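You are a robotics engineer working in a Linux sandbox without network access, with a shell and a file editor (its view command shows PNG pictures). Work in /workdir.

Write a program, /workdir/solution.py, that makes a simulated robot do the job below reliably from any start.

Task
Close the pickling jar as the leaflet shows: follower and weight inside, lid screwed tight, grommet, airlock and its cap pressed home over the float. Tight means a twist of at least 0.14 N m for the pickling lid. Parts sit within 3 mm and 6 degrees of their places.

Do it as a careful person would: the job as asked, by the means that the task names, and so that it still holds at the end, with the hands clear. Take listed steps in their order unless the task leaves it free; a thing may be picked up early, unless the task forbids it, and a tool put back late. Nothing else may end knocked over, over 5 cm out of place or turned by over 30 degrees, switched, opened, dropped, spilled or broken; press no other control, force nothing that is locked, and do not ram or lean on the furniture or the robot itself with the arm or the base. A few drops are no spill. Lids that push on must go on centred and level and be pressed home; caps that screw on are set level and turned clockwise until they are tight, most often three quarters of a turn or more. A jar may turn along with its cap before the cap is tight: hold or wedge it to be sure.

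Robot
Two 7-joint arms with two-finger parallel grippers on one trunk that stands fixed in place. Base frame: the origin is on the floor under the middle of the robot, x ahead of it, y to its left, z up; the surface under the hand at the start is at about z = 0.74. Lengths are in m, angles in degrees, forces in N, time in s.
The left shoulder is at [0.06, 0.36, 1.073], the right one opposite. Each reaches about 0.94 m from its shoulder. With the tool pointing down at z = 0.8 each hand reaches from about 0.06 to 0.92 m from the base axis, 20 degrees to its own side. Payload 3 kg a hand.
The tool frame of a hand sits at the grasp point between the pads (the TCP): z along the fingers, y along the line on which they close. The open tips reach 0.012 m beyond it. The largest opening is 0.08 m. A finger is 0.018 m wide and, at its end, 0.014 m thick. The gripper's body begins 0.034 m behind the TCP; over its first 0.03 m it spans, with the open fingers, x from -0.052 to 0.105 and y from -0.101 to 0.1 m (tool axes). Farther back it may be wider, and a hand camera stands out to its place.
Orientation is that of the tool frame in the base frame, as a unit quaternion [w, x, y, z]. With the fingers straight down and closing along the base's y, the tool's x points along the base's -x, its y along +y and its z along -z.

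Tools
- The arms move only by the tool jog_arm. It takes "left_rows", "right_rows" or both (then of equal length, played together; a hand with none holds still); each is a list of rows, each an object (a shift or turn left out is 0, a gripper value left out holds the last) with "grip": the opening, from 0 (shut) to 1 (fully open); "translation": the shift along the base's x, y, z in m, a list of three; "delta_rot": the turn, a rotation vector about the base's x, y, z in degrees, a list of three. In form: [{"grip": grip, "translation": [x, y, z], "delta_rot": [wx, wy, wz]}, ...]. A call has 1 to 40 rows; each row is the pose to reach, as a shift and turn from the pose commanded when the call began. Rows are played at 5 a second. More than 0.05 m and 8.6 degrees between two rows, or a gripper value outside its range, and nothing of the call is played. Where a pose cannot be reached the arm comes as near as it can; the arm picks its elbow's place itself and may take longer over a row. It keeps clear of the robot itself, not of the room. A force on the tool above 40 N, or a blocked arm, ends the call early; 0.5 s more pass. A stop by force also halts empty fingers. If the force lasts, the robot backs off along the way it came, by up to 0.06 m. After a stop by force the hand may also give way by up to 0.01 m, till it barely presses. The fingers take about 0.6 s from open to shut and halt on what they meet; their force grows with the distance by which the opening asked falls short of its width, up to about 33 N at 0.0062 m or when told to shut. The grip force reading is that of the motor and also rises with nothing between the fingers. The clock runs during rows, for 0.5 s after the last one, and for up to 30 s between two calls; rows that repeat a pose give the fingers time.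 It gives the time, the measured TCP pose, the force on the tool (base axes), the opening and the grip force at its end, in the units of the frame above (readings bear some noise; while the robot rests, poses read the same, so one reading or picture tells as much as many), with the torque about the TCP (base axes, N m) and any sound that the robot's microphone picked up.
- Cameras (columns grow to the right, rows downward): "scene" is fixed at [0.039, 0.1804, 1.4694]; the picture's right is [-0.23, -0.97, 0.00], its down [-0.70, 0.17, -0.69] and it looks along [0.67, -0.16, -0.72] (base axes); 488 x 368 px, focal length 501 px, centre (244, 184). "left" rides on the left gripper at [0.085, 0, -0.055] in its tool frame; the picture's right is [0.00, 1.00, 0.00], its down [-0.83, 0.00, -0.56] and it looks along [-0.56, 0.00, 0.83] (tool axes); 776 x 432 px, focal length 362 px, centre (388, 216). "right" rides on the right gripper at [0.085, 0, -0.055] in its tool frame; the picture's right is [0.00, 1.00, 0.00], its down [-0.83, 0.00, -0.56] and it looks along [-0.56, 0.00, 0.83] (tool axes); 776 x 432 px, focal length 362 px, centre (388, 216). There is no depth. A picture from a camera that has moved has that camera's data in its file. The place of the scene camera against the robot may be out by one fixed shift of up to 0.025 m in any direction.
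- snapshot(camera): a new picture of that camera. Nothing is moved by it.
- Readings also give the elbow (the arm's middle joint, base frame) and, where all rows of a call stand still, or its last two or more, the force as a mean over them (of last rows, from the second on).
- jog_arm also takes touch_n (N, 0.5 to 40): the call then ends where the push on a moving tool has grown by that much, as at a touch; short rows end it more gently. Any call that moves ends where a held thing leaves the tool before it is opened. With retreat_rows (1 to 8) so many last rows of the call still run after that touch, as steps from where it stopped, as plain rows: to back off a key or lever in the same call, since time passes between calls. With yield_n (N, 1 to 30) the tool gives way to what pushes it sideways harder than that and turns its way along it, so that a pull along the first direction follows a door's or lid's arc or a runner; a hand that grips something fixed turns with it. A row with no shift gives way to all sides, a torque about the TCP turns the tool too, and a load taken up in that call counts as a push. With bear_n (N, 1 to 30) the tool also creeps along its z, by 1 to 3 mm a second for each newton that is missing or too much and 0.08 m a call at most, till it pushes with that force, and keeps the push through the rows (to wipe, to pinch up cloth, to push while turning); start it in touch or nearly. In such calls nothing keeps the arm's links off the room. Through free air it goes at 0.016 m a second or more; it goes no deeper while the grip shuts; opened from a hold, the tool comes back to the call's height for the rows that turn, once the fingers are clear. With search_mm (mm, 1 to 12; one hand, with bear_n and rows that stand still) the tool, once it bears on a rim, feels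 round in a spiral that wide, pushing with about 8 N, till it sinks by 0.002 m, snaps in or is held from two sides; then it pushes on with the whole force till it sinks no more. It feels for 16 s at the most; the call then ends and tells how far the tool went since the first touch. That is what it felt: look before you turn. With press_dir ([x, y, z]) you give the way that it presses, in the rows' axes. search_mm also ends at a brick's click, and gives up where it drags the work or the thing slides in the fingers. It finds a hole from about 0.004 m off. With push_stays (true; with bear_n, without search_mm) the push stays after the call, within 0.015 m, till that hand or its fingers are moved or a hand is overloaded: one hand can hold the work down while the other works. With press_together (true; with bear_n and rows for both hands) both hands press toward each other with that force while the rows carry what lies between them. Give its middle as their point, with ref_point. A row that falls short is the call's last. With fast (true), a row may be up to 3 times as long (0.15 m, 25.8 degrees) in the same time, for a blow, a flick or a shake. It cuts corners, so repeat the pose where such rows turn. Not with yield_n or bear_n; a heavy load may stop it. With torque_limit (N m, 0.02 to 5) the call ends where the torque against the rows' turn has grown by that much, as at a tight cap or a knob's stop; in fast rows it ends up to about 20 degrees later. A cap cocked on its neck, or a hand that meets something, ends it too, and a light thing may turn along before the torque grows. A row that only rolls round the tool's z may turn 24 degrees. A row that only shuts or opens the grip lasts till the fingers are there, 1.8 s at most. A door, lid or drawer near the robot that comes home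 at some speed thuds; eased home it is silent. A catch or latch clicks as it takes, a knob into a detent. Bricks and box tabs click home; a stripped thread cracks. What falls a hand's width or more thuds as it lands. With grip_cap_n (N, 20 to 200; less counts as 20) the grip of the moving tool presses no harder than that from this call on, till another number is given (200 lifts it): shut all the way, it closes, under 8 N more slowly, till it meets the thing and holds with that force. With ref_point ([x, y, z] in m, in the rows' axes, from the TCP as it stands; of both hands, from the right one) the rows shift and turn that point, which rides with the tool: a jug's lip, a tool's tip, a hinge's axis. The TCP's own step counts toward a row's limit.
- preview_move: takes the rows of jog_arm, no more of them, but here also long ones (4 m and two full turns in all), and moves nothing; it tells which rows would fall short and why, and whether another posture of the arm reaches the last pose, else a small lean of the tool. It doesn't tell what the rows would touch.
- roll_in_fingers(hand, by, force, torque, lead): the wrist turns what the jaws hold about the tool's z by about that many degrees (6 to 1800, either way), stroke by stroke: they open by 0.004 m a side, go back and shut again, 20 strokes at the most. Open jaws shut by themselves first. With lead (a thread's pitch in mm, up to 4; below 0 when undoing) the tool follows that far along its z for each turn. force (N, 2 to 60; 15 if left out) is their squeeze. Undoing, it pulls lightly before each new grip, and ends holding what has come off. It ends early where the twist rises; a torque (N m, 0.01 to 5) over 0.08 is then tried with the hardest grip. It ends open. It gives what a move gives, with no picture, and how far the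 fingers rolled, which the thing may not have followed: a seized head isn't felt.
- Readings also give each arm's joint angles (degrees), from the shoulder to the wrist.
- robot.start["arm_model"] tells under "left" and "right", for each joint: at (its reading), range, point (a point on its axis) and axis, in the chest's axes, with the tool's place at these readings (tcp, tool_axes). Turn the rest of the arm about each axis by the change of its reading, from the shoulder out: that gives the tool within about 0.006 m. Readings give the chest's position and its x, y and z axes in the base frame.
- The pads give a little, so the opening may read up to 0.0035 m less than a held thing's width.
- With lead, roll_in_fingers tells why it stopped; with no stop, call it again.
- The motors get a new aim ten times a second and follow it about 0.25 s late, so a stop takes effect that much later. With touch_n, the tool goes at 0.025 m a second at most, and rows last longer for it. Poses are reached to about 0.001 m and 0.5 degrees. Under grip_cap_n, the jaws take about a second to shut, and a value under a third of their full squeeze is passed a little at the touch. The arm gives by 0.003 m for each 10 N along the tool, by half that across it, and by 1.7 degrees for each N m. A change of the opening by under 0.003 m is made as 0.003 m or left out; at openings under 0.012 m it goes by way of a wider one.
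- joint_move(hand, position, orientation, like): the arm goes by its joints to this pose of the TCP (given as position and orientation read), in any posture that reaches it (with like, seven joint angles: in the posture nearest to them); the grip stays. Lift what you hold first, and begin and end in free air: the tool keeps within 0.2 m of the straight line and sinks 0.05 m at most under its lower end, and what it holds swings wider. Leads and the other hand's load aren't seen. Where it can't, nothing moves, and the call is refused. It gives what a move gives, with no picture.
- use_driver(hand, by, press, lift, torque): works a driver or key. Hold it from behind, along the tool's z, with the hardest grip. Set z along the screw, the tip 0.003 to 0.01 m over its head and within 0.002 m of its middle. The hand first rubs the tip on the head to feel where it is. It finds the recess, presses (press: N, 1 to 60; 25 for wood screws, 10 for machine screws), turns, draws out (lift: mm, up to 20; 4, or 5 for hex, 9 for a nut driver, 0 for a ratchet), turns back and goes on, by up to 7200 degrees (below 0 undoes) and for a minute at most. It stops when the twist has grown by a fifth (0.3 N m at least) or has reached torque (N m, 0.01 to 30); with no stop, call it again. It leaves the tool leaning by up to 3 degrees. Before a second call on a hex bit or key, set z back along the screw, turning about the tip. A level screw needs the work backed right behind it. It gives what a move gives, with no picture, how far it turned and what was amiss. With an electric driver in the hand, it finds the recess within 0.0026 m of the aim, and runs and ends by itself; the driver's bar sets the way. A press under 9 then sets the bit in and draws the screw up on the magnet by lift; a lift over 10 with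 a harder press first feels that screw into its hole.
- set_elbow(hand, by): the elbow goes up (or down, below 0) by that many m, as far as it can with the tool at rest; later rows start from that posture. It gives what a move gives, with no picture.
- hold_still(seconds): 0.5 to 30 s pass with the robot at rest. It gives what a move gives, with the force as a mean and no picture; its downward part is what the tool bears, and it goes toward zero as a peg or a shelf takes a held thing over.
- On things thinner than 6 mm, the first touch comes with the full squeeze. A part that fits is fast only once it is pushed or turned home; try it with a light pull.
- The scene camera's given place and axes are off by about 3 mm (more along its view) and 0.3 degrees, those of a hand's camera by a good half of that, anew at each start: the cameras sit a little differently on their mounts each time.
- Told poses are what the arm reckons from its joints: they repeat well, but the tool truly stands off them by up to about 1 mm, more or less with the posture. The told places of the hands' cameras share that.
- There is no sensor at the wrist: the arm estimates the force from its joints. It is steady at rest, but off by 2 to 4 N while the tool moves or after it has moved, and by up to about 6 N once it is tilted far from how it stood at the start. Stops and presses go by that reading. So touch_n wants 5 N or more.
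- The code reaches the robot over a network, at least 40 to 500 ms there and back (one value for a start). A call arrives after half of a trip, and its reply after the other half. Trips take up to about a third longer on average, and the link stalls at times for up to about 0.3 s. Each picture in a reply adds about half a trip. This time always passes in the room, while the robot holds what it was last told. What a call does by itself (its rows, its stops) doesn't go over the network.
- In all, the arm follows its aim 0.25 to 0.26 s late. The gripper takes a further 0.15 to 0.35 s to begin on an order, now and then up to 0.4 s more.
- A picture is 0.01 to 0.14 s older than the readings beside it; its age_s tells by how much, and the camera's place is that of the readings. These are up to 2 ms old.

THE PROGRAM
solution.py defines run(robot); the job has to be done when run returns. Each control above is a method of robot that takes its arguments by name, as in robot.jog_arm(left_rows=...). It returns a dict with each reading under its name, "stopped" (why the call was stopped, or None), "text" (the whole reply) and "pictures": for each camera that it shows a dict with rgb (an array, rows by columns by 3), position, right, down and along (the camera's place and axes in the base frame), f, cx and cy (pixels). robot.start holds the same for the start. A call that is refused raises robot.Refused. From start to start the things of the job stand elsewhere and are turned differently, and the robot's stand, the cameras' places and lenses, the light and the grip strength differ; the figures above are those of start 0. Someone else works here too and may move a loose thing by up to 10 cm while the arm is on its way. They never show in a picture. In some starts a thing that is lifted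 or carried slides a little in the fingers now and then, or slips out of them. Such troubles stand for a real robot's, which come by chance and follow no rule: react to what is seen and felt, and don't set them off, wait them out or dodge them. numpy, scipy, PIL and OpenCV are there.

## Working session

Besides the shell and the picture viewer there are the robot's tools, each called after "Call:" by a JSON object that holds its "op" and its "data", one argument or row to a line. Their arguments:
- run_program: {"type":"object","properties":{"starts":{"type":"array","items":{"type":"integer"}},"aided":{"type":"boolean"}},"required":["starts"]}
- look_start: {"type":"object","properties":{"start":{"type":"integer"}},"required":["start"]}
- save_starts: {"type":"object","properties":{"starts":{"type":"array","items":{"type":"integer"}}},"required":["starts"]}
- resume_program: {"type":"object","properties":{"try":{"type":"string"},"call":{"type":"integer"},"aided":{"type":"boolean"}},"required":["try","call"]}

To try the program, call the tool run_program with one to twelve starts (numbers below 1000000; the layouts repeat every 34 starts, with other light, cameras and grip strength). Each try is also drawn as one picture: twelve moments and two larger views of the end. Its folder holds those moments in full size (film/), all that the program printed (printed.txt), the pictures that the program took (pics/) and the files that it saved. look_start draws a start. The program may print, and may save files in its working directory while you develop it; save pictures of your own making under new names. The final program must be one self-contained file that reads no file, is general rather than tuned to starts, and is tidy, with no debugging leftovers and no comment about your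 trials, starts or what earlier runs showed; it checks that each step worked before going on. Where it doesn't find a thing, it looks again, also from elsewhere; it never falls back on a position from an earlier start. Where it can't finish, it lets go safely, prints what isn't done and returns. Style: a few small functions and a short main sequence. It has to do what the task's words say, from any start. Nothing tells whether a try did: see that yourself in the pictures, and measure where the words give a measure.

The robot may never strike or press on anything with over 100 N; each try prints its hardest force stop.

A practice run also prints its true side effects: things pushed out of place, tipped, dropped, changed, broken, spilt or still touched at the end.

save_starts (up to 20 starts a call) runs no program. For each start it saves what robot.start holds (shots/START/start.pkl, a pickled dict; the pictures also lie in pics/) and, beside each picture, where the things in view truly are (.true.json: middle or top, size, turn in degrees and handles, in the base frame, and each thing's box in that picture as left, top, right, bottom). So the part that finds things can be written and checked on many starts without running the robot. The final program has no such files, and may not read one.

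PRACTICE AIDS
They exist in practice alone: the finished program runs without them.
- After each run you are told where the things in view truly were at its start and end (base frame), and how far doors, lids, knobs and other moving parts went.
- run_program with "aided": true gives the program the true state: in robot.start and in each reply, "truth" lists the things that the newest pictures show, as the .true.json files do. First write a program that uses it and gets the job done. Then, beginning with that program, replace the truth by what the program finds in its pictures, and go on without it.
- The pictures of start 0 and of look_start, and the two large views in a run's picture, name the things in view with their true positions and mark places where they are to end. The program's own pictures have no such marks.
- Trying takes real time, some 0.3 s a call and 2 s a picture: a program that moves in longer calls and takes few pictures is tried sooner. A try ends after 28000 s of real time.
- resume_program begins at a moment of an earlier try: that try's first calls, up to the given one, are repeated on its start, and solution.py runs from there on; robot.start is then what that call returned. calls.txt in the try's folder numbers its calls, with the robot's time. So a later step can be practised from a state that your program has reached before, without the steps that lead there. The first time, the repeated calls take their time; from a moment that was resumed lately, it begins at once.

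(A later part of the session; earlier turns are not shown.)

```bash
cd /workdir; cut -c1-330 runs/036_start0/log.txt | sed -e "s/{'hand.*'like'/like/" -e 's/np.float64//g' -e 's/ F \[.*E \[/ E [/'
```

```text
#1 2.1 r [0.25, -0.4208, 1.3034] yaw -0.1 tilt -0.2,0.0 E [-0.16, -0.3, 1.31] J [-17, -58, 0, 130, 0, 108, -17] {'hand': 'right', 'position': [(0.24992799999999998), (-0.420112), (1.3029)], 'orientation': [(6.123233995736766e-17), (0.0), 
   ELBOW swing right [-0.156 -0.295  1.309] model [-0.156 -0.291  1.309] off 0.004 [-17. -58.  -0. 130.  -0. 109. -17.]
#3 5.9 l [0.3999, 0.0205, 1.2004] yaw -14.9 tilt 9.8,0.1 E [0.07, 0.32, 1.4] J [19, -10, 22, 108, 8, 90, 25] 
   ELBOW station left [0.071 0.324 1.397] model [0.083 0.338 1.398] off 0.019 [ 19. -10.  22. 108.   8.  90.  25.]
#5 9.8 l [0.4196, 0.0388, 1.2001] yaw -90.3 tilt 22.3,-0.1 E [0.09, 0.31, 1.39] J [24, -4, 23, 103, -13, 98, -43] 
   ELBOW station left [0.094 0.309 1.394] model [0.1   0.314 1.394] off 0.008 [ 24.  -4.  23. 103. -13.  98. -43.]
#7 13.2 l [0.6402, 0.02, 1.1695] yaw -90.0 tilt 21.7,-0.3 E [0.27, 0.23, 1.28] J [26, 36, 18, 53, -27, 107, -53] 
   ELBOW station left [0.272 0.228 1.284] model [0.258 0.212 1.287] off 0.021 [ 26.  36.  18.  53. -28. 106. -52.]
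#9 16.3 l [0.6202, 0.1508, 1.1699] yaw -139.8 tilt 15.1,0.3 E [0.15, 0.33, 1.39] J [5, 2, 20, 104, -15, 68, -110] 
   ELBOW station left [0.147 0.324 1.386] model [0.145 0.321 1.386] off 0.004 [   5.    2.   20.  104.  -16.   68. -110.]
#11 20.2 l [0.4499, -0.0998, 1.1503] yaw -109.8 tilt 30.3,0.2 E [0.19, 0.22, 1.34] J [33, 23, 32, 79, -34, 103, -45] 
   ELBOW station left [0.193 0.221 1.337] model [0.155 0.202 1.343] off 0.042 [ 33.  23.  32.  79. -34. 103. -46.]
#13 24.3 l [0.7002, 0.1494, 1.1205] yaw -60.0 tilt 14.6,-0.4 E [0.29, 0.3, 1.29] J [10, 33, 17, 63, -17, 97, -35] 
   ELBOW station left [0.291 0.294 1.294] model [0.281 0.274 1.298] off 0.023 [ 10.  33.  17.  64. -17.  97. -35.]
#15 27.8 l [0.4496, 0.2006, 1.1486] yaw -29.9 tilt 19.8,0.1 E [0.07, 0.34, 1.4] J [6, -12, 16, 118, 0, 94, -9] 
   ELBOW station left [0.068 0.336 1.399] model [0.074 0.354 1.4  ] off 0.019 [  6. -12.  16. 118.   0.  94.  -9.]
#17 30.9 l [0.25, 0.4203, 1.3032] yaw 0.1 tilt -0.3,-0.0 E [-0.16, 0.3, 1.31] J [-17, -59, 0, 130, 0, 108, -17] {'hand': 'left', 'position': [(0.250072), (0.419888), (1.3029)], 'orientation': [(6.123233995736766e-17), (0.0), (1.0),
   ELBOW swing left [-0.157  0.295  1.308] model [-0.156  0.291  1.308] off 0.004 [-17. -58.  -0. 130.  -0. 109. -17.]
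#19 34.9 r [0.4153, 0.0674, 1.09] yaw 50.2 tilt 0.1,-0.2 E [0.12, -0.29, 1.39] J [48, 1, 3, 115, 0, 65, 0] {'hand': 'right', 'position': [0.415, 0.067, 1.09], 'orientation': [(5.549534652183772e-17), (-0.42261826174069944), (0.9063077870366499), (2
   ELBOW swing right [ 0.115 -0.294  1.388] model [ 0.115 -0.294  1.388] off 0.001 [ 48.   1.   3. 115.  -0.  65.   0.]
#21 39.0 r [0.3797, 0.0626, 1.0897] yaw 140.1 tilt 0.0,0.1 E [0.1, -0.31, 1.39] J [48, -4, 4, 120, 0, 64, -87] 
   ELBOW jar right [ 0.096 -0.31   1.394] model [ 0.097 -0.311  1.394] off 0.002 [ 48.  -4.   4. 120.   0.  64. -87.]
#23 44.8 r [0.7001, -0.1004, 1.0903] yaw -59.8 tilt 0.0,0.3 E [0.25, -0.27, 1.32] J [30, 26, -10, 81, 4, 74, 80] {'hand': 'right', 'position': [0.7, -0.1, 1.09], 'orientation': [(5.3028761936245346e-17), (0.49999999999999994), (0.8660254037844387), (
   ELBOW swing right [ 0.25  -0.269  1.323] model [ 0.254 -0.281  1.324] off 0.013 [ 30.  26. -10.  81.   4.  74.  79.]
#25 52.4 r [0.6999, -0.0997, 1.0899] yaw -169.9 tilt 0.0,0.0 E [0.26, -0.29, 1.32] J [16, 26, 7, 80, -3, 74, -166] {'hand': 'right', 'position': [0.7, -0.1, 1.09], 'orientation': [(-5.33675006916149e-18), (-0.9961946980917455), (-0.08715574274765824), np.float
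   ELBOW swing right [ 0.259 -0.29   1.322] model [ 0.255 -0.281  1.323] off 0.01 [  16.   26.    7.   80.   -3.   74. -166.]
REFUSED it found no way there; nothing moved
   ELBOW swing right [ 0.259 -0.29   1.322] model [ 0.255 -0.281  1.323] off 0.01 [  16.   26.    7.   80.   -3.   74. -166.]
REFUSED it found no way there; nothing moved
   ELBOW swing right [ 0.259 -0.29   1.322] model [ 0.255 -0.281  1.323] off 0.01 [  16.   26.    7.   80.   -3.   74. -166.]
#29 58.8 r [0.4497, 0.1504, 1.0898] yaw 139.9 tilt 25.0,0.1 E [0.14, -0.2, 1.35] J [67, 18, -9, 92, -23, 75, -74] {'hand': 'right', 'position': [0.45, 0.15, 1.09], 'orientation': [(-0.07402670778046234), (-0.917418153593348), (0.3339129002834378), (
   ELBOW swing right [ 0.141 -0.201  1.347] model [ 0.148 -0.207  1.348] off 0.009 [ 67.  18.  -9.  92. -23.  75. -74.]
#31 61.5 r [0.38, 0.062, 1.0903] yaw 140.0 tilt 0.0,-0.3 E [0.1, -0.31, 1.39] J [61, -4, -8, 120, -1, 63, -87] 
   ELBOW jar right [ 0.099 -0.313  1.394] model [ 0.096 -0.312  1.394] off 0.003 [ 61.  -4.  -8. 120.  -1.  63. -87.]
#33 63.6 r [0.3803, 0.0623, 1.0901] yaw 140.0 tilt 0.2,-0.2 E [0.1, -0.31, 1.39] J [61, -4, -8, 120, -1, 63, -87] {'hand': 'right', 'position': [0.38, 0.063, 1.09], 'orientation': [(2.0942693688384965e-17), (-0.9396926207859083), (0.3420201433256688), np.float6
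   ELBOW swing right [ 0.099 -0.313  1.394] model [ 0.097 -0.312  1.394] off 0.003 [ 61.  -4.  -8. 120.  -1.  63. -87.]
#35 67.7 r [0.2497, -0.4204, 1.3031] yaw -0.0 tilt 0.0,0.0 E [-0.16, -0.3, 1.31] J [-17, -58, 0, 130, 0, 109, -17] {'hand': 'right', 'position': [(0.24992799999999998), (-0.420112), (1.3029)], 'orientation': [(6.123233995736766e-17), (0.0
   ELBOW swing right [-0.157 -0.295  1.308] model [-0.156 -0.292  1.309] off 0.004 [-17. -58.  -0. 130.  -0. 109. -17.]
#37 71.3 l [0.4, 0.0197, 1.2002] yaw -14.8 tilt 10.0,-0.1 E [0.08, 0.34, 1.4] J [42, -9, 0, 108, 5, 90, 28] {'hand': 'left', 'position': [0.4, 0.02, 1.2], 'orientation': [(-0.0864101132863835), (0.13002950065171942), (0.9876721143508955), (0.011376107
   ELBOW swing left [0.083 0.338 1.398] model [0.084 0.338 1.398] off 0.001 [ 42.  -9.   0. 108.   5.  89.  28.]
#39 74.8 l [0.4198, 0.0399, 1.2003] yaw -90.0 tilt 22.0,0.2 E [0.1, 0.31, 1.39] J [34, -4, 13, 103, -14, 97, -42] {'hand': 'left', 'position': [0.42, 0.04, 1.2], 'orientation': [(-0.13492233454214744), (0.6941152380128942), (0.6941152380128943), (0.1
   ELBOW swing left [0.096 0.313 1.394] model [0.099 0.316 1.395] off 0.004 [ 34.  -4.  13. 103. -14.  97. -42.]
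#41 78.1 l [0.6397, 0.0199, 1.1698] yaw -89.7 tilt 21.9,-0.2 E [0.25, 0.2, 1.28] J [47, 36, -20, 53, -8, 104, -61] {'hand': 'left', 'position': [0.64, 0.02, 1.17], 'orientation': [(-0.13492233454214744), (0.6941152380128942), (0.6941152380128943), (0
   ELBOW swing left [0.248 0.196 1.283] model [0.258 0.212 1.287] off 0.019 [ 48.  36. -20.  54.  -8. 104. -61.]
#43 81.4 l [0.6203, 0.1501, 1.1706] yaw -140.1 tilt 15.0,-0.2 E [0.15, 0.32, 1.39] J [34, 2, -9, 103, -14, 69, -111] {'hand': 'left', 'position': [0.62, 0.15, 1.17], 'orientation': [(-0.044642586970855845), (0.9316534201490775), (0.3390941135865685), np.float
   ELBOW swing left [0.146 0.319 1.385] model [0.146 0.32  1.386] off 0.001 [  34.    2.  -10.  103.  -14.   69. -111.]
#45 84.6 l [0.4496, -0.1003, 1.1502] yaw -109.8 tilt 30.0,-0.0 E [0.14, 0.19, 1.34] J [70, 20, -15, 80, -19, 98, -54] {'hand': 'left', 'position': [0.45, -0.1, 1.15], 'orientation': [(-0.1484525055496846), (0.7912401152362238), (0.5540322932223235), 
   ELBOW swing left [0.143 0.194 1.342] model [0.156 0.202 1.343] off 0.015 [ 70.  20. -15.  80. -19.  98. -54.]
#47 87.7 l [0.7002, 0.1501, 1.1201] yaw -59.9 tilt 15.0,-0.2 E [0.28, 0.26, 1.3] J [28, 32, -10, 64, -4, 95, -41] {'hand': 'left', 'position': [0.7, 0.15, 1.12], 'orientation': [(-0.11303899832181545), (0.49572243068690514), (0.858616436401261), (0.0
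   ELBOW swing left [0.277 0.261 1.296] model [0.282 0.273 1.297] off 0.013 [ 28.  32. -10.  64.  -4.  95. -41.]
#49 91.0 l [0.4501, 0.2005, 1.1497] yaw -30.0 tilt 19.9,-0.2 E [0.07, 0.34, 1.4] J [14, -12, 8, 118, -1, 94, -8] {'hand': 'left', 'position': [0.45, 0.2, 1.15], 'orientation': [(-0.1677312594965206), (0.25488700224417876), (0.9512512425641977), (0.04
   ELBOW swing left [0.072 0.345 1.399] model [0.075 0.353 1.399] off 0.009 [ 14. -12.   8. 117.  -1.  94.  -8.]
#51 94.4 l [0.2497, 0.4203, 1.3026] yaw 0.1 tilt 0.0,-0.2 E [-0.16, 0.29, 1.31] J [-17, -58, 0, 130, 0, 109, -17] {'hand': 'left', 'position': [(0.250072), (0.419888), (1.3029)], 'orientation': [(6.123233995736766e-17), (0.0), (1.0)
   ELBOW swing left [-0.156  0.295  1.309] model [-0.156  0.291  1.309] off 0.005 [-17. -58.  -0. 130.  -0. 109. -17.]
#53 98.3 r [0.415, 0.0671, 1.0897] yaw 49.7 tilt 0.2,0.1 E [0.12, -0.29, 1.39] J [47, 1, 3, 115, 0, 65, 0] {'hand': 'right', 'position': [0.415, 0.067, 1.09], 'orientation': [(5.549534652183772e-17), (-0.42261826174069944), (0.9063077870366499), (2.58
   ELBOW swing right [ 0.115 -0.294  1.388] model [ 0.115 -0.294  1.388] off 0.0 [ 47.   1.   3. 115.   0.  65.   0.]
#55 102.6 r [0.38, 0.0634, 1.0899] yaw 140.5 tilt -0.3,-0.0 E [0.1, -0.31, 1.39] J [48, -4, 5, 120, 1, 64, -88] 
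   ELBOW jar right [ 0.096 -0.31   1.394] model [ 0.097 -0.311  1.394] off 0.002 [ 48.  -4.   5. 120.   1.  64. -88.]
#57 108.4 r [0.7003, -0.0998, 1.0905] yaw -59.8 tilt 0.2,-0.1 E [0.25, -0.27, 1.32] J [29, 26, -9, 80, 4, 75, 80] {'hand': 'right', 'position': [0.7, -0.1, 1.09], 'orientation': [(5.3028761936245346e-17), (0.49999999999999994), (0.8660254037844387), np.floa
   ELBOW swing right [ 0.251 -0.269  1.321] model [ 0.256 -0.281  1.322] off 0.013 [29. 26. -9. 80.  4. 74. 80.]
#59 116.1 r [0.6998, -0.1005, 1.0902] yaw -169.9 tilt 0.1,0.1 E [0.26, -0.29, 1.32] J [16, 26, 8, 80, -4, 74, -166] {'hand': 'right', 'position': [0.7, -0.1, 1.09], 'orientation': [(-5.33675006916149e-18), (-0.9961946980917455), (-0.08715574274765824), np.fl
   ELBOW swing right [ 0.259 -0.291  1.323] model [ 0.255 -0.281  1.323] off 0.011 [  16.   26.    8.   80.   -4.   74. -166.]
REFUSED it found no way there; nothing moved
   ELBOW swing right [ 0.259 -0.291  1.323] model [ 0.255 -0.281  1.323] off 0.011 [  16.   26.    8.   80.   -4.   74. -166.]
REFUSED it found no way there; nothing moved
   ELBOW swing right [ 0.259 -0.291  1.323] model [ 0.255 -0.281  1.323] off 0.011 [  16.   26.    8.   80.   -4.   74. -166.]
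#63 122.5 r [0.4497, 0.1504, 1.0898] yaw 140.1 tilt 25.1,0.2 E [0.14, -0.2, 1.35] J [67, 18, -9, 93, -23, 74, -74] {'hand': 'right', 'position': [0.45, 0.15, 1.09], 'orientation': [(-0.07402670778046234), (-0.917418153593348), (0.3339129002834378), 
   ELBOW swing right [ 0.141 -0.202  1.347] model [ 0.148 -0.206  1.348] off 0.008 [ 67.  18.  -9.  93. -23.  74. -74.]
#65 125.0 r [0.38, 0.0632, 1.0896] yaw 140.0 tilt -0.2,-0.3 E [0.1, -0.31, 1.39] J [61, -4, -8, 120, 0, 63, -87] 
   ELBOW jar right [ 0.099 -0.313  1.394] model [ 0.097 -0.311  1.394] off 0.003 [ 61.  -4.  -8. 120.  -0.  64. -87.]
#67 127.2 r [0.3802, 0.0627, 1.0896] yaw 140.0 tilt -0.2,-0.2 E [0.1, -0.31, 1.39] J [61, -4, -8, 120, 0, 63, -87] {'hand': 'right', 'position': [0.38, 0.063, 1.09], 'orientation': [(2.0942693688384965e-17), (-0.9396926207859083), (0.3420201433256688), np.fl
   ELBOW swing right [ 0.099 -0.313  1.394] model [ 0.097 -0.311  1.394] off 0.003 [ 61.  -4.  -8. 120.  -0.  63. -87.]
END {'jar': ([0.406, 0.051, 0.81], 0), 'follower': ([0.862, -0.045, 0.755], 0), 'weight': ([0.674, -0.09, 0.749], 0), 'float': ([0.612, -0.1, 0.755], 0), 'lid': ([0.571, -0.025, 0.751], 0), 'grommet': ([0.714, -0.03, 0.749], 0), 'airlock': ([0.456, -0.107, 0.777], 0), 'cap': ([0.583, 0.069, 0.746], 0), 'block': ([0.456, -0.107, 
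```

```bash
cd /workdir; for r in runs/03[2-4]*; do echo $r; grep -h "twist" $r/log.txt | tr -s ' ' | cut -c1-50 | tr '\n' ';'; echo; done; awk '/>> screw/{f=1} /install grommet/{f=0} f' runs/034_start0/log.txt | cut -c1-170 | tail -n 50
```

```text
runs/032_start8

runs/033_start0
 self.pos, self.twist = np.array(reply[self.side +;
runs/033_start13
 self.pos, self.twist = np.array(reply[self.side +;
runs/033_start3
 self.pos, self.twist = np.array(reply[self.side +;
runs/033_start8
 self.pos, self.twist = np.array(reply[self.side +;
runs/034_start0
 twist 0.13 jar 72.0 lid 102.0; twist 0.39 jar -1.0 lid -108.0; twist 0.23 jar -15.0 lid -122.0;
#218 423.6 r [0.4046, 0.0513, 0.8819] yaw 74.0 tilt -0.1,0.1 F [-6.2, -8.8, 26.9] Tz -0.1 w 0.061 g 33.4 {'bear_n': 25}
#219 425.2 r [0.4039, 0.0503, 0.8814] yaw 59.3 tilt -0.3,-0.0 F [-5.0, -7.4, 24.5] Tz -0.01 w 0.061 g 32.6 {'bear_n': 25}
#220 427.2 r [0.4042, 0.0513, 0.8814] yaw 44.1 tilt 0.3,-0.1 F [-6.2, -8.6, 27.1] Tz 0.02 w 0.061 g 33.0 {'bear_n': 25}
#221 429.0 r [0.4038, 0.0515, 0.881] yaw 29.0 tilt 0.0,0.4 F [-7.3, -4.9, 26.0] Tz -0.05 w 0.061 g 32.2 {'bear_n': 25}
#222 430.7 r [0.4039, 0.0513, 0.8809] yaw 14.0 tilt -0.0,0.3 F [-7.6, 0.6, 22.8] Tz -0.07 w 0.061 g 33.2 {'bear_n': 25}
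#223 432.4 r [0.4046, 0.0522, 0.8808] yaw -1.1 tilt 0.2,0.1 F [-7.7, 2.7, 25.8] Tz -0.11 w 0.061 g 32.5 {'bear_n': 25}
#224 434.0 r [0.4073, 0.0521, 0.8807] yaw -15.8 tilt -0.1,0.6 F [0.0, 7.8, 23.7] Tz -0.07 w 0.061 g 33.2 {'bear_n': 25}
#225 435.8 r [0.4089, 0.0456, 0.8802] yaw -31.5 tilt 0.1,-0.0 F [10.7, -2.3, 25.4] Tz 0.0 w 0.061 g 32.7 {'bear_n': 25}
#226 437.4 r [0.4007, 0.0479, 0.8808] yaw -46.0 tilt 0.2,-0.8 F [1.0, -10.7, 25.1] Tz -0.17 w 0.061 g 33.0 {'bear_n': 25}
#227 439.6 r [0.4005, 0.0472, 0.8807] yaw -46.2 tilt 0.2,-0.7 F [1.7, -0.8, -1.9] Tz -0.28 w 0.075 g 0.2 {'grip_cap_n': 200}
#228 441.2 r [0.3977, 0.0485, 0.9051] yaw -46.2 tilt 0.2,-0.7 F [1.4, -1.2, -2.3] Tz -0.19 w 0.075 g 0.1 
>> find_on_jar lid
#229 442.2 r [0.3977, 0.0485, 0.9371] yaw -46.1 tilt 0.1,-0.0 F [1.6, -1.3, -1.4] Tz -0.21 w 0.075 g 0.0 
#230 445.5 r [0.4211, 0.0699, 0.9368] yaw 50.2 tilt 0.1,0.3 F [1.1, -2.6, -0.5] Tz -0.16 w 0.08 g 0.0 
#232 snap 
     match lid x1 s9 [0.401  0.0447 0.867 ] d [-3.5 -5.8 -3. ] lean 0.0 clar 0.97 col 0.91 | truth err [-0.  -0.3  0. ] tilt 0
#233 450.3 r [0.3815, 0.0609, 0.938] yaw 140.0 tilt 0.0,0.1 F [2.7, -1.3, -1.0] Tz -0.18 w 0.08 g 0.1 
#235 snap 
     match lid x1 s9 [0.4009 0.0447 0.8675] d [-0.1 -0.  -2.5] lean 0.0 clar 0.98 col 0.89 | truth err [-0.1 -0.3  0.6] tilt 0
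     match lid x2 s3 [0.4008 0.0447 0.8674] d [-0.1 -0.  -1.6] lean 0.0 clar 0.97 col 0.90 | truth err [-0.2 -0.3  0.5] tilt 0
     match lid x2 s7 [0.4008 0.0447 0.8674] d [-0.  -0.  -6.1] lean 0.0 clar 0.97 col 0.90 | truth err [-0.2 -0.3  0.5] tilt 0
>> screw lid
#236 457.0 r [0.4011, 0.0443, 0.9377] yaw -120.9 tilt -0.1,0.1 F [0.0, -1.3, -1.0] Tz 0.03 w 0.08 g 0.1 
#237 458.6 r [0.4003, 0.044, 0.9127] yaw -121.1 tilt -0.1,0.1 F [-0.2, -0.9, -0.1] Tz 0.05 w 0.08 g 0.0 {'touch_n': 15}
#238 460.0 r [0.4006, 0.0452, 0.8951] yaw -121.1 tilt -0.2,-0.4 F [0.8, -1.0, -0.2] Tz 0.05 w 0.08 g 0.0 {'touch_n': 7}
#239 461.0 r [0.4011, 0.0451, 0.889] yaw -121.2 tilt 0.0,0.2 F [1.2, -1.6, -0.6] Tz 0.01 w 0.08 g 0.2 {'touch_n': 7}
#240 461.8 r [0.4008, 0.0443, 0.8849] yaw -121.1 tilt -0.1,0.1 F [1.3, -0.7, 0.4] Tz 0.07 w 0.08 g 0.1 {'touch_n': 7}
#241 462.6 r [0.4009, 0.0451, 0.8826] yaw -121.1 tilt 0.4,-0.0 F [1.2, -1.9, 0.7] Tz 0.02 w 0.08 g 0.1 {'touch_n': 7}
#242 464.4 r [0.4008, 0.0451, 0.8827] yaw -121.1 tilt 0.4,-0.0 F [1.4, -2.1, 0.3] Tz 0.03 w 0.0611 g 32.7 {'grip_cap_n': 200}
#243 466.2 r [0.4018, 0.0469, 0.8812] yaw -135.8 tilt 0.4,-0.3 F [1.3, -3.7, 24.8] Tz 0.01 w 0.0611 g 32.4 {'bear_n': 25}
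#244 468.0 r [0.4022, 0.0462, 0.8804] yaw -150.8 tilt -0.1,-0.1 F [2.8, 0.7, 23.9] Tz 0.13 w 0.0611 g 32.7 {'bear_n': 25}
#245 469.8 r [0.4013, 0.043, 0.8801] yaw -166.2 tilt 0.2,-0.1 F [5.2, -3.2, 24.7] Tz 0.23 w 0.0611 g 33.6 {'bear_n': 25}
#246 472.1 r [0.4013, 0.0429, 0.8801] yaw -166.3 tilt 0.2,-0.1 F [1.8, -0.8, -0.3] Tz -0.16 w 0.08 g 0.1 {'grip_cap_n': 200}
     twist 0.39 jar -1.0 lid -108.0
#247 474.0 r [0.4013, 0.0429, 0.8801] yaw -166.3 tilt 0.2,-0.1 F [1.9, -0.8, -0.1] Tz -0.16 w 0.0611 g 32.8 {'grip_cap_n': 200}
#248 475.6 r [0.4015, 0.0478, 0.88] yaw 179.0 tilt -0.5,-0.1 F [-3.9, -3.3, 26.7] Tz 0.09 w 0.0611 g 32.7 {'bear_n': 25}
#249 477.8 r [0.4009, 0.0471, 0.8801] yaw 179.0 tilt -0.5,-0.1 F [0.2, -2.2, -1.2] Tz -0.14 w 0.08 g 0.0 {'grip_cap_n': 200}
     twist 0.23 jar -15.0 lid -122.0
#250 478.8 r [0.4009, 0.0471, 0.8801] yaw 179.0 tilt -0.5,-0.2 F [0.2, -2.2, -0.9] Tz -0.14 w 0.08 g 0.1 {'grip_cap_n': 200}
#251 480.4 r [0.4008, 0.0442, 0.9016] yaw 178.5 tilt -0.6,0.7 F [1.0, -0.5, -1.6] Tz -0.21 w 0.08 g 0.0 
>> find_on_jar lid
#252 481.4 r [0.4004, 0.0445, 0.9381] yaw 178.5 tilt -0.5,0.1 F [0.9, -0.4, -2.7] Tz -0.17 w 0.08 g 0.0 
#253 485.6 r [0.417, 0.0639, 0.9363] yaw 49.5 tilt -0.3,0.0 F [0.5, -2.4, -1.2] Tz -0.24 w 0.08 g 0.0 
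#255 snap 
     match lid x1 s9 [0.4006 0.0473 0.8668] d [-0.2  2.5 -3.2] lean 0.0 clar 1.07 col 0.90 | truth err [ 0.6  0.3 -0.1] tilt 0
#256 490.5 r [0.3818, 0.0634, 0.937] yaw 140.2 tilt 0.1,-0.3 F [1.9, -0.5, -1.0] Tz 0.03 w 0.08 g 0.1 
#258 snap 
     match lid x1 s9 [0.4005 0.0472 0.8672] d [-0.1 -0.  -2.8] lean 0.0 clar 0.94 col 0.89 | truth err [0.5 0.2 0.2] tilt 0
     match lid x2 s3 [0.4006 0.0472 0.867 ] d [ 0.1 -0.  -2. ] lean 0.0 clar 1.00 col 0.89 | truth err [0.6 0.2 0.1] tilt 0
     match lid x2 s7 [0.4006 0.0472 0.8671] d [ 0.1 -0.1 -6.4] lean 0.0 clar 1.00 col 0.89 | truth err [0.6 0.2 0.1] tilt 0
```

```bash
cd /workdir; ls runs | tr '\n' ' '; echo; grep -l "roll_in_fingers\|torque_limit" runs/*/solution.py | tr '\n' ' '; echo; for r in runs/0[0-3]*; do n=$(grep -c -i "twist" $r/log.txt 2>/dev/null); m=$(grep -c -i "twist" $r/printed.txt 2>/dev/null); [ "${n:-0}${m:-0}" != 00 ] && echo $r $n $m; done
```

```text
002_start1 004_start0 005_start18 005_start26 005_start6 006_start18 006_start26 006_start6 007_start31 008_start31 009_start17 010_start17 011_start17 012_start17 013_start34 013_start42 013_start58 014_start40 014_start48 014_start49 014_start51 014_start60 015_start51 016_start51 017_start0 017_start10 017_start13 017_start3 017_start5 017_start8 018_start10 019_start10 020_start10 021_start10 022_start10 023_start10 024_start10 025_start10 026_start10 027_start10 028_start5 029_start10 030_start10 031_start10 032_start8 033_start0 033_start13 033_start3 033_start8 034_start0 035_start0 036_start0 
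runs/009_start17/solution.py runs/010_start17/solution.py runs/011_start17/solution.py 
runs/033_start0 1 1
runs/033_start13 1 1
runs/033_start3 1 1
runs/033_start8 1 1
runs/034_start0 3 0
```

```bash
cd /workdir; ls runs/009_start17 runs/010_start17 runs/011_start17 runs/012_start17; for r in 009 010 011 012; do echo == $r; wc -l runs/${r}_start17/printed.txt; done; tail -n 45 runs/011_start17/printed.txt | cut -c1-260; grep -n "def run" -A45 runs/011_start17/solution.py | tail -n 60
```

```text
runs/009_start17:
calls.txt
film
film.png
pics
printed.txt
solution.py

runs/010_start17:
calls.txt
film
film.png
pics
printed.txt
solution.py

runs/011_start17:
calls.txt
film
film.png
pics
printed.txt
solution.py

runs/012_start17:
calls.txt
film
film.png
pics
printed.txt
solution.py
== 009
136 runs/009_start17/printed.txt
== 010
50 runs/010_start17/printed.txt
== 011
63 runs/011_start17/printed.txt
== 012
198 runs/012_start17/printed.txt
      TRUTH lid {'centre': [0.598, 0.117, 0.878], 'yaw': 65.0, 'tilt': 0, 'foot_top_z': [0.867, 0.889]}
      TRUTH jar {'centre': [0.598, 0.117, 0.81], 'yaw': -132.0, 'tilt': 0, 'foot_top_z': [0.74, 0.88]}
   157.0 l [0.5983 0.1174 0.8805] yaw -8.6 z [ 0.014 -0.001] F [ 0.5  0.6 21.2] T [-0.02  0.14  0.49] w 0.0612 g 30.3 {'bear_n': 20, 'torque_limit': 0.3}
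      TRUTH lid {'centre': [0.599, 0.116, 0.878], 'yaw': 50.0, 'tilt': 0, 'foot_top_z': [0.867, 0.889]}
      TRUTH jar {'centre': [0.599, 0.116, 0.81], 'yaw': -148.0, 'tilt': 0, 'foot_top_z': [0.74, 0.88]}
   158.9 l [0.5973 0.1165 0.8803] yaw -23.5 z [ 0.015 -0.005] F [ 2.8 -1.6 21. ] T [-0.25  0.33  0.56] w 0.0612 g 30.5 {'bear_n': 20, 'torque_limit': 0.3}
      TRUTH lid {'centre': [0.598, 0.115, 0.878], 'yaw': 35.0, 'tilt': 0, 'foot_top_z': [0.867, 0.889]}
      TRUTH jar {'centre': [0.599, 0.115, 0.81], 'yaw': -162.0, 'tilt': 0, 'foot_top_z': [0.74, 0.88]}
   160.6 l [0.5977 0.1166 0.8803] yaw -38.8 z [ 0.013 -0.011] F [ 3.6 -2.8 17.6] T [-0.07  0.23  0.48] w 0.0612 g 31.0 {'bear_n': 20, 'torque_limit': 0.3}
      TRUTH lid {'centre': [0.599, 0.115, 0.878], 'yaw': 20.0, 'tilt': 0, 'foot_top_z': [0.867, 0.889]}
      TRUTH jar {'centre': [0.599, 0.115, 0.81], 'yaw': -178.0, 'tilt': 0, 'foot_top_z': [0.74, 0.88]}
   162.3 l [0.5971 0.1164 0.8804] yaw -53.7 z [ 0.012 -0.013] F [-0.8 -1.9 21.1] T [-0.2   0.46  0.34] w 0.0612 g 31.3 {'bear_n': 20, 'torque_limit': 0.3}
      TRUTH lid {'centre': [0.597, 0.114, 0.878], 'yaw': 5.0, 'tilt': 0, 'foot_top_z': [0.867, 0.889]}
      TRUTH jar {'centre': [0.597, 0.114, 0.81], 'yaw': 167.0, 'tilt': 0, 'foot_top_z': [0.74, 0.88]}
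   164.4 l [0.5967 0.1163 0.8804] yaw -68.6 z [ 0.007 -0.007] F [ 2.1 -1.9 19.5] T [-0.06  0.58  0.41] w 0.0612 g 30.8 {'bear_n': 20, 'torque_limit': 0.3}
      TRUTH lid {'centre': [0.597, 0.114, 0.878], 'yaw': -9.0, 'tilt': 0, 'foot_top_z': [0.867, 0.889]}
      TRUTH jar {'centre': [0.597, 0.114, 0.81], 'yaw': 153.0, 'tilt': 0, 'foot_top_z': [0.74, 0.88]}
   166.1 l [0.5961 0.1162 0.8803] yaw -83.9 z [ 0.003 -0.008] F [ 0.3 -3.7 20. ] T [0.1  0.65 0.38] w 0.0612 g 31.4 {'bear_n': 20, 'torque_limit': 0.3}
      TRUTH lid {'centre': [0.596, 0.114, 0.878], 'yaw': -25.0, 'tilt': 0, 'foot_top_z': [0.867, 0.889]}
      TRUTH jar {'centre': [0.596, 0.114, 0.81], 'yaw': 137.0, 'tilt': 0, 'foot_top_z': [0.74, 0.88]}
   167.8 l [0.5963 0.1169 0.8804] yaw -98.8 z [ 0.002 -0.006] F [ 0.7  0.  20.1] T [0.21 0.6  0.34] w 0.0612 g 30.3 {'bear_n': 20, 'torque_limit': 0.3}
      TRUTH lid {'centre': [0.595, 0.115, 0.878], 'yaw': -39.0, 'tilt': 0, 'foot_top_z': [0.867, 0.889]}
      TRUTH jar {'centre': [0.595, 0.115, 0.81], 'yaw': 123.0, 'tilt': 0, 'foot_top_z': [0.74, 0.88]}
   169.4 l [0.5968 0.1174 0.8802] yaw -113.7 z [ 0.007 -0.01 ] F [ 0.2  0.1 19.5] T [0.07 0.54 0.49] w 0.0612 g 30.2 {'bear_n': 20, 'torque_limit': 0.3}
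      TRUTH lid {'centre': [0.595, 0.115, 0.878], 'yaw': -54.0, 'tilt': 0, 'foot_top_z': [0.867, 0.889]}
      TRUTH jar {'centre': [0.595, 0.115, 0.81], 'yaw': 108.0, 'tilt': 0, 'foot_top_z': [0.74, 0.88]}
   171.1 l [0.5971 0.1172 0.88  ] yaw -128.6 z [ 0.011 -0.008] F [ 1.8 -0.4 19.7] T [0.06 0.23 0.48] w 0.0612 g 30.8 {'bear_n': 20, 'torque_limit': 0.3}
      TRUTH lid {'centre': [0.596, 0.115, 0.878], 'yaw': -69.0, 'tilt': 0, 'foot_top_z': [0.867, 0.889]}
      TRUTH jar {'centre': [0.596, 0.115, 0.81], 'yaw': 93.0, 'tilt': 0, 'foot_top_z': [0.74, 0.88]}
   172.8 l [0.5968 0.1175 0.8799] yaw -143.6 z [ 0.01  -0.011] F [ 0.   0.5 20.3] T [0.03 0.1  0.56] w 0.0612 g 30.7 {'bear_n': 20, 'torque_limit': 0.3}
      TRUTH lid {'centre': [0.595, 0.116, 0.878], 'yaw': -84.0, 'tilt': 0, 'foot_top_z': [0.867, 0.889]}
      TRUTH jar {'centre': [0.595, 0.116, 0.81], 'yaw': 78.0, 'tilt': 0, 'foot_top_z': [0.74, 0.88]}
   174.5 l [0.5966 0.1171 0.8799] yaw -158.6 z [ 0.008 -0.013] F [ 0.1  0.4 20.8] T [-0.09  0.17  0.62] w 0.0612 g 30.8 {'bear_n': 20, 'torque_limit': 0.3}
      TRUTH lid {'centre': [0.594, 0.116, 0.878], 'yaw': -99.0, 'tilt': 0, 'foot_top_z': [0.867, 0.889]}
      TRUTH jar {'centre': [0.594, 0.116, 0.81], 'yaw': 63.0, 'tilt': 0, 'foot_top_z': [0.74, 0.88]}
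   176.2 l [0.5967 0.117  0.8798] yaw -173.6 z [ 0.005 -0.016] F [-2.3  1.1 22.7] T [-0.17  0.09  0.34] w 0.0612 g 30.6 {'bear_n': 20, 'torque_limit': 0.3}
      TRUTH lid {'centre': [0.595, 0.116, 0.878], 'yaw': -114.0, 'tilt': 0, 'foot_top_z': [0.867, 0.889]}
      TRUTH jar {'centre': [0.595, 0.116, 0.81], 'yaw': 48.0, 'tilt': 0, 'foot_top_z': [0.74, 0.88]}
   178.0 l [0.5969 0.1172 0.8798] yaw -174.0 z [ 0.005 -0.016] F [-0.6  0.5 21.4] T [-0.18  0.21  0.32] w 0.0612 g 30.9 hold
   179.6 l [0.5967 0.1172 0.8798] yaw -174.0 z [ 0.005 -0.016] F [1.8 1.  0.4] T [-0.11  0.18  0.02] w 0.0752 g 0.1 {'grip_cap_n': 200}
      TRUTH lid {'centre': [0.594, 0.116, 0.878], 'yaw': -114.0, 'tilt': 0, 'foot_top_z': [0.867, 0.889]}
      TRUTH jar {'centre': [0.594, 0.116, 0.81], 'yaw': 48.0, 'tilt': 0, 'foot_top_z': [0.74, 0.88]}
   180.7 l [0.5946 0.1186 0.9195] yaw -174.5 z [-0.004  0.01 ] F [1.5 0.6 0.4] T [0.07 0.21 0.03] w 0.0752 g 0.0 {}
      TRUTH lid {'centre': [0.594, 0.116, 0.878], 'yaw': -114.0, 'tilt': 0, 'foot_top_z': [0.867, 0.889]}
      TRUTH jar {'centre': [0.594, 0.116, 0.81], 'yaw': 48.0, 'tilt': 0, 'foot_top_z': [0.74, 0.88]}
154:def run(robot):
155-    upd(robot.start)
156-    arm = Arm(robot, 'left')
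157-    arm.grip(0.075); see(robot, arm, 'lid', 'jar')
158-    p = np.array([*T['lid']['centre'][:2], T['lid']['foot_top_z'][0] + 0.015])
159-    arm.move(p, azimuth(arm, p) + 90)
160-    arm.grip(0); see(robot, arm, 'lid', 'jar')
161-    for i in range(16):
162-        r = arm.jog([{'delta_rot': [0, 0, -3 * (k + 1)]} for k in range(5)], bear_n=20, torque_limit=0.3); see(robot, arm, 'lid', 'jar')
163-        if r['stopped']: break
164-    arm.read(robot.hold_still(seconds=1)); arm.log('hold')
165-    arm.grip(0.075); see(robot, arm, 'lid', 'jar')
166-    arm.move(arm.pos + [0, 0, 0.05]); see(robot, arm, 'lid', 'jar')
```

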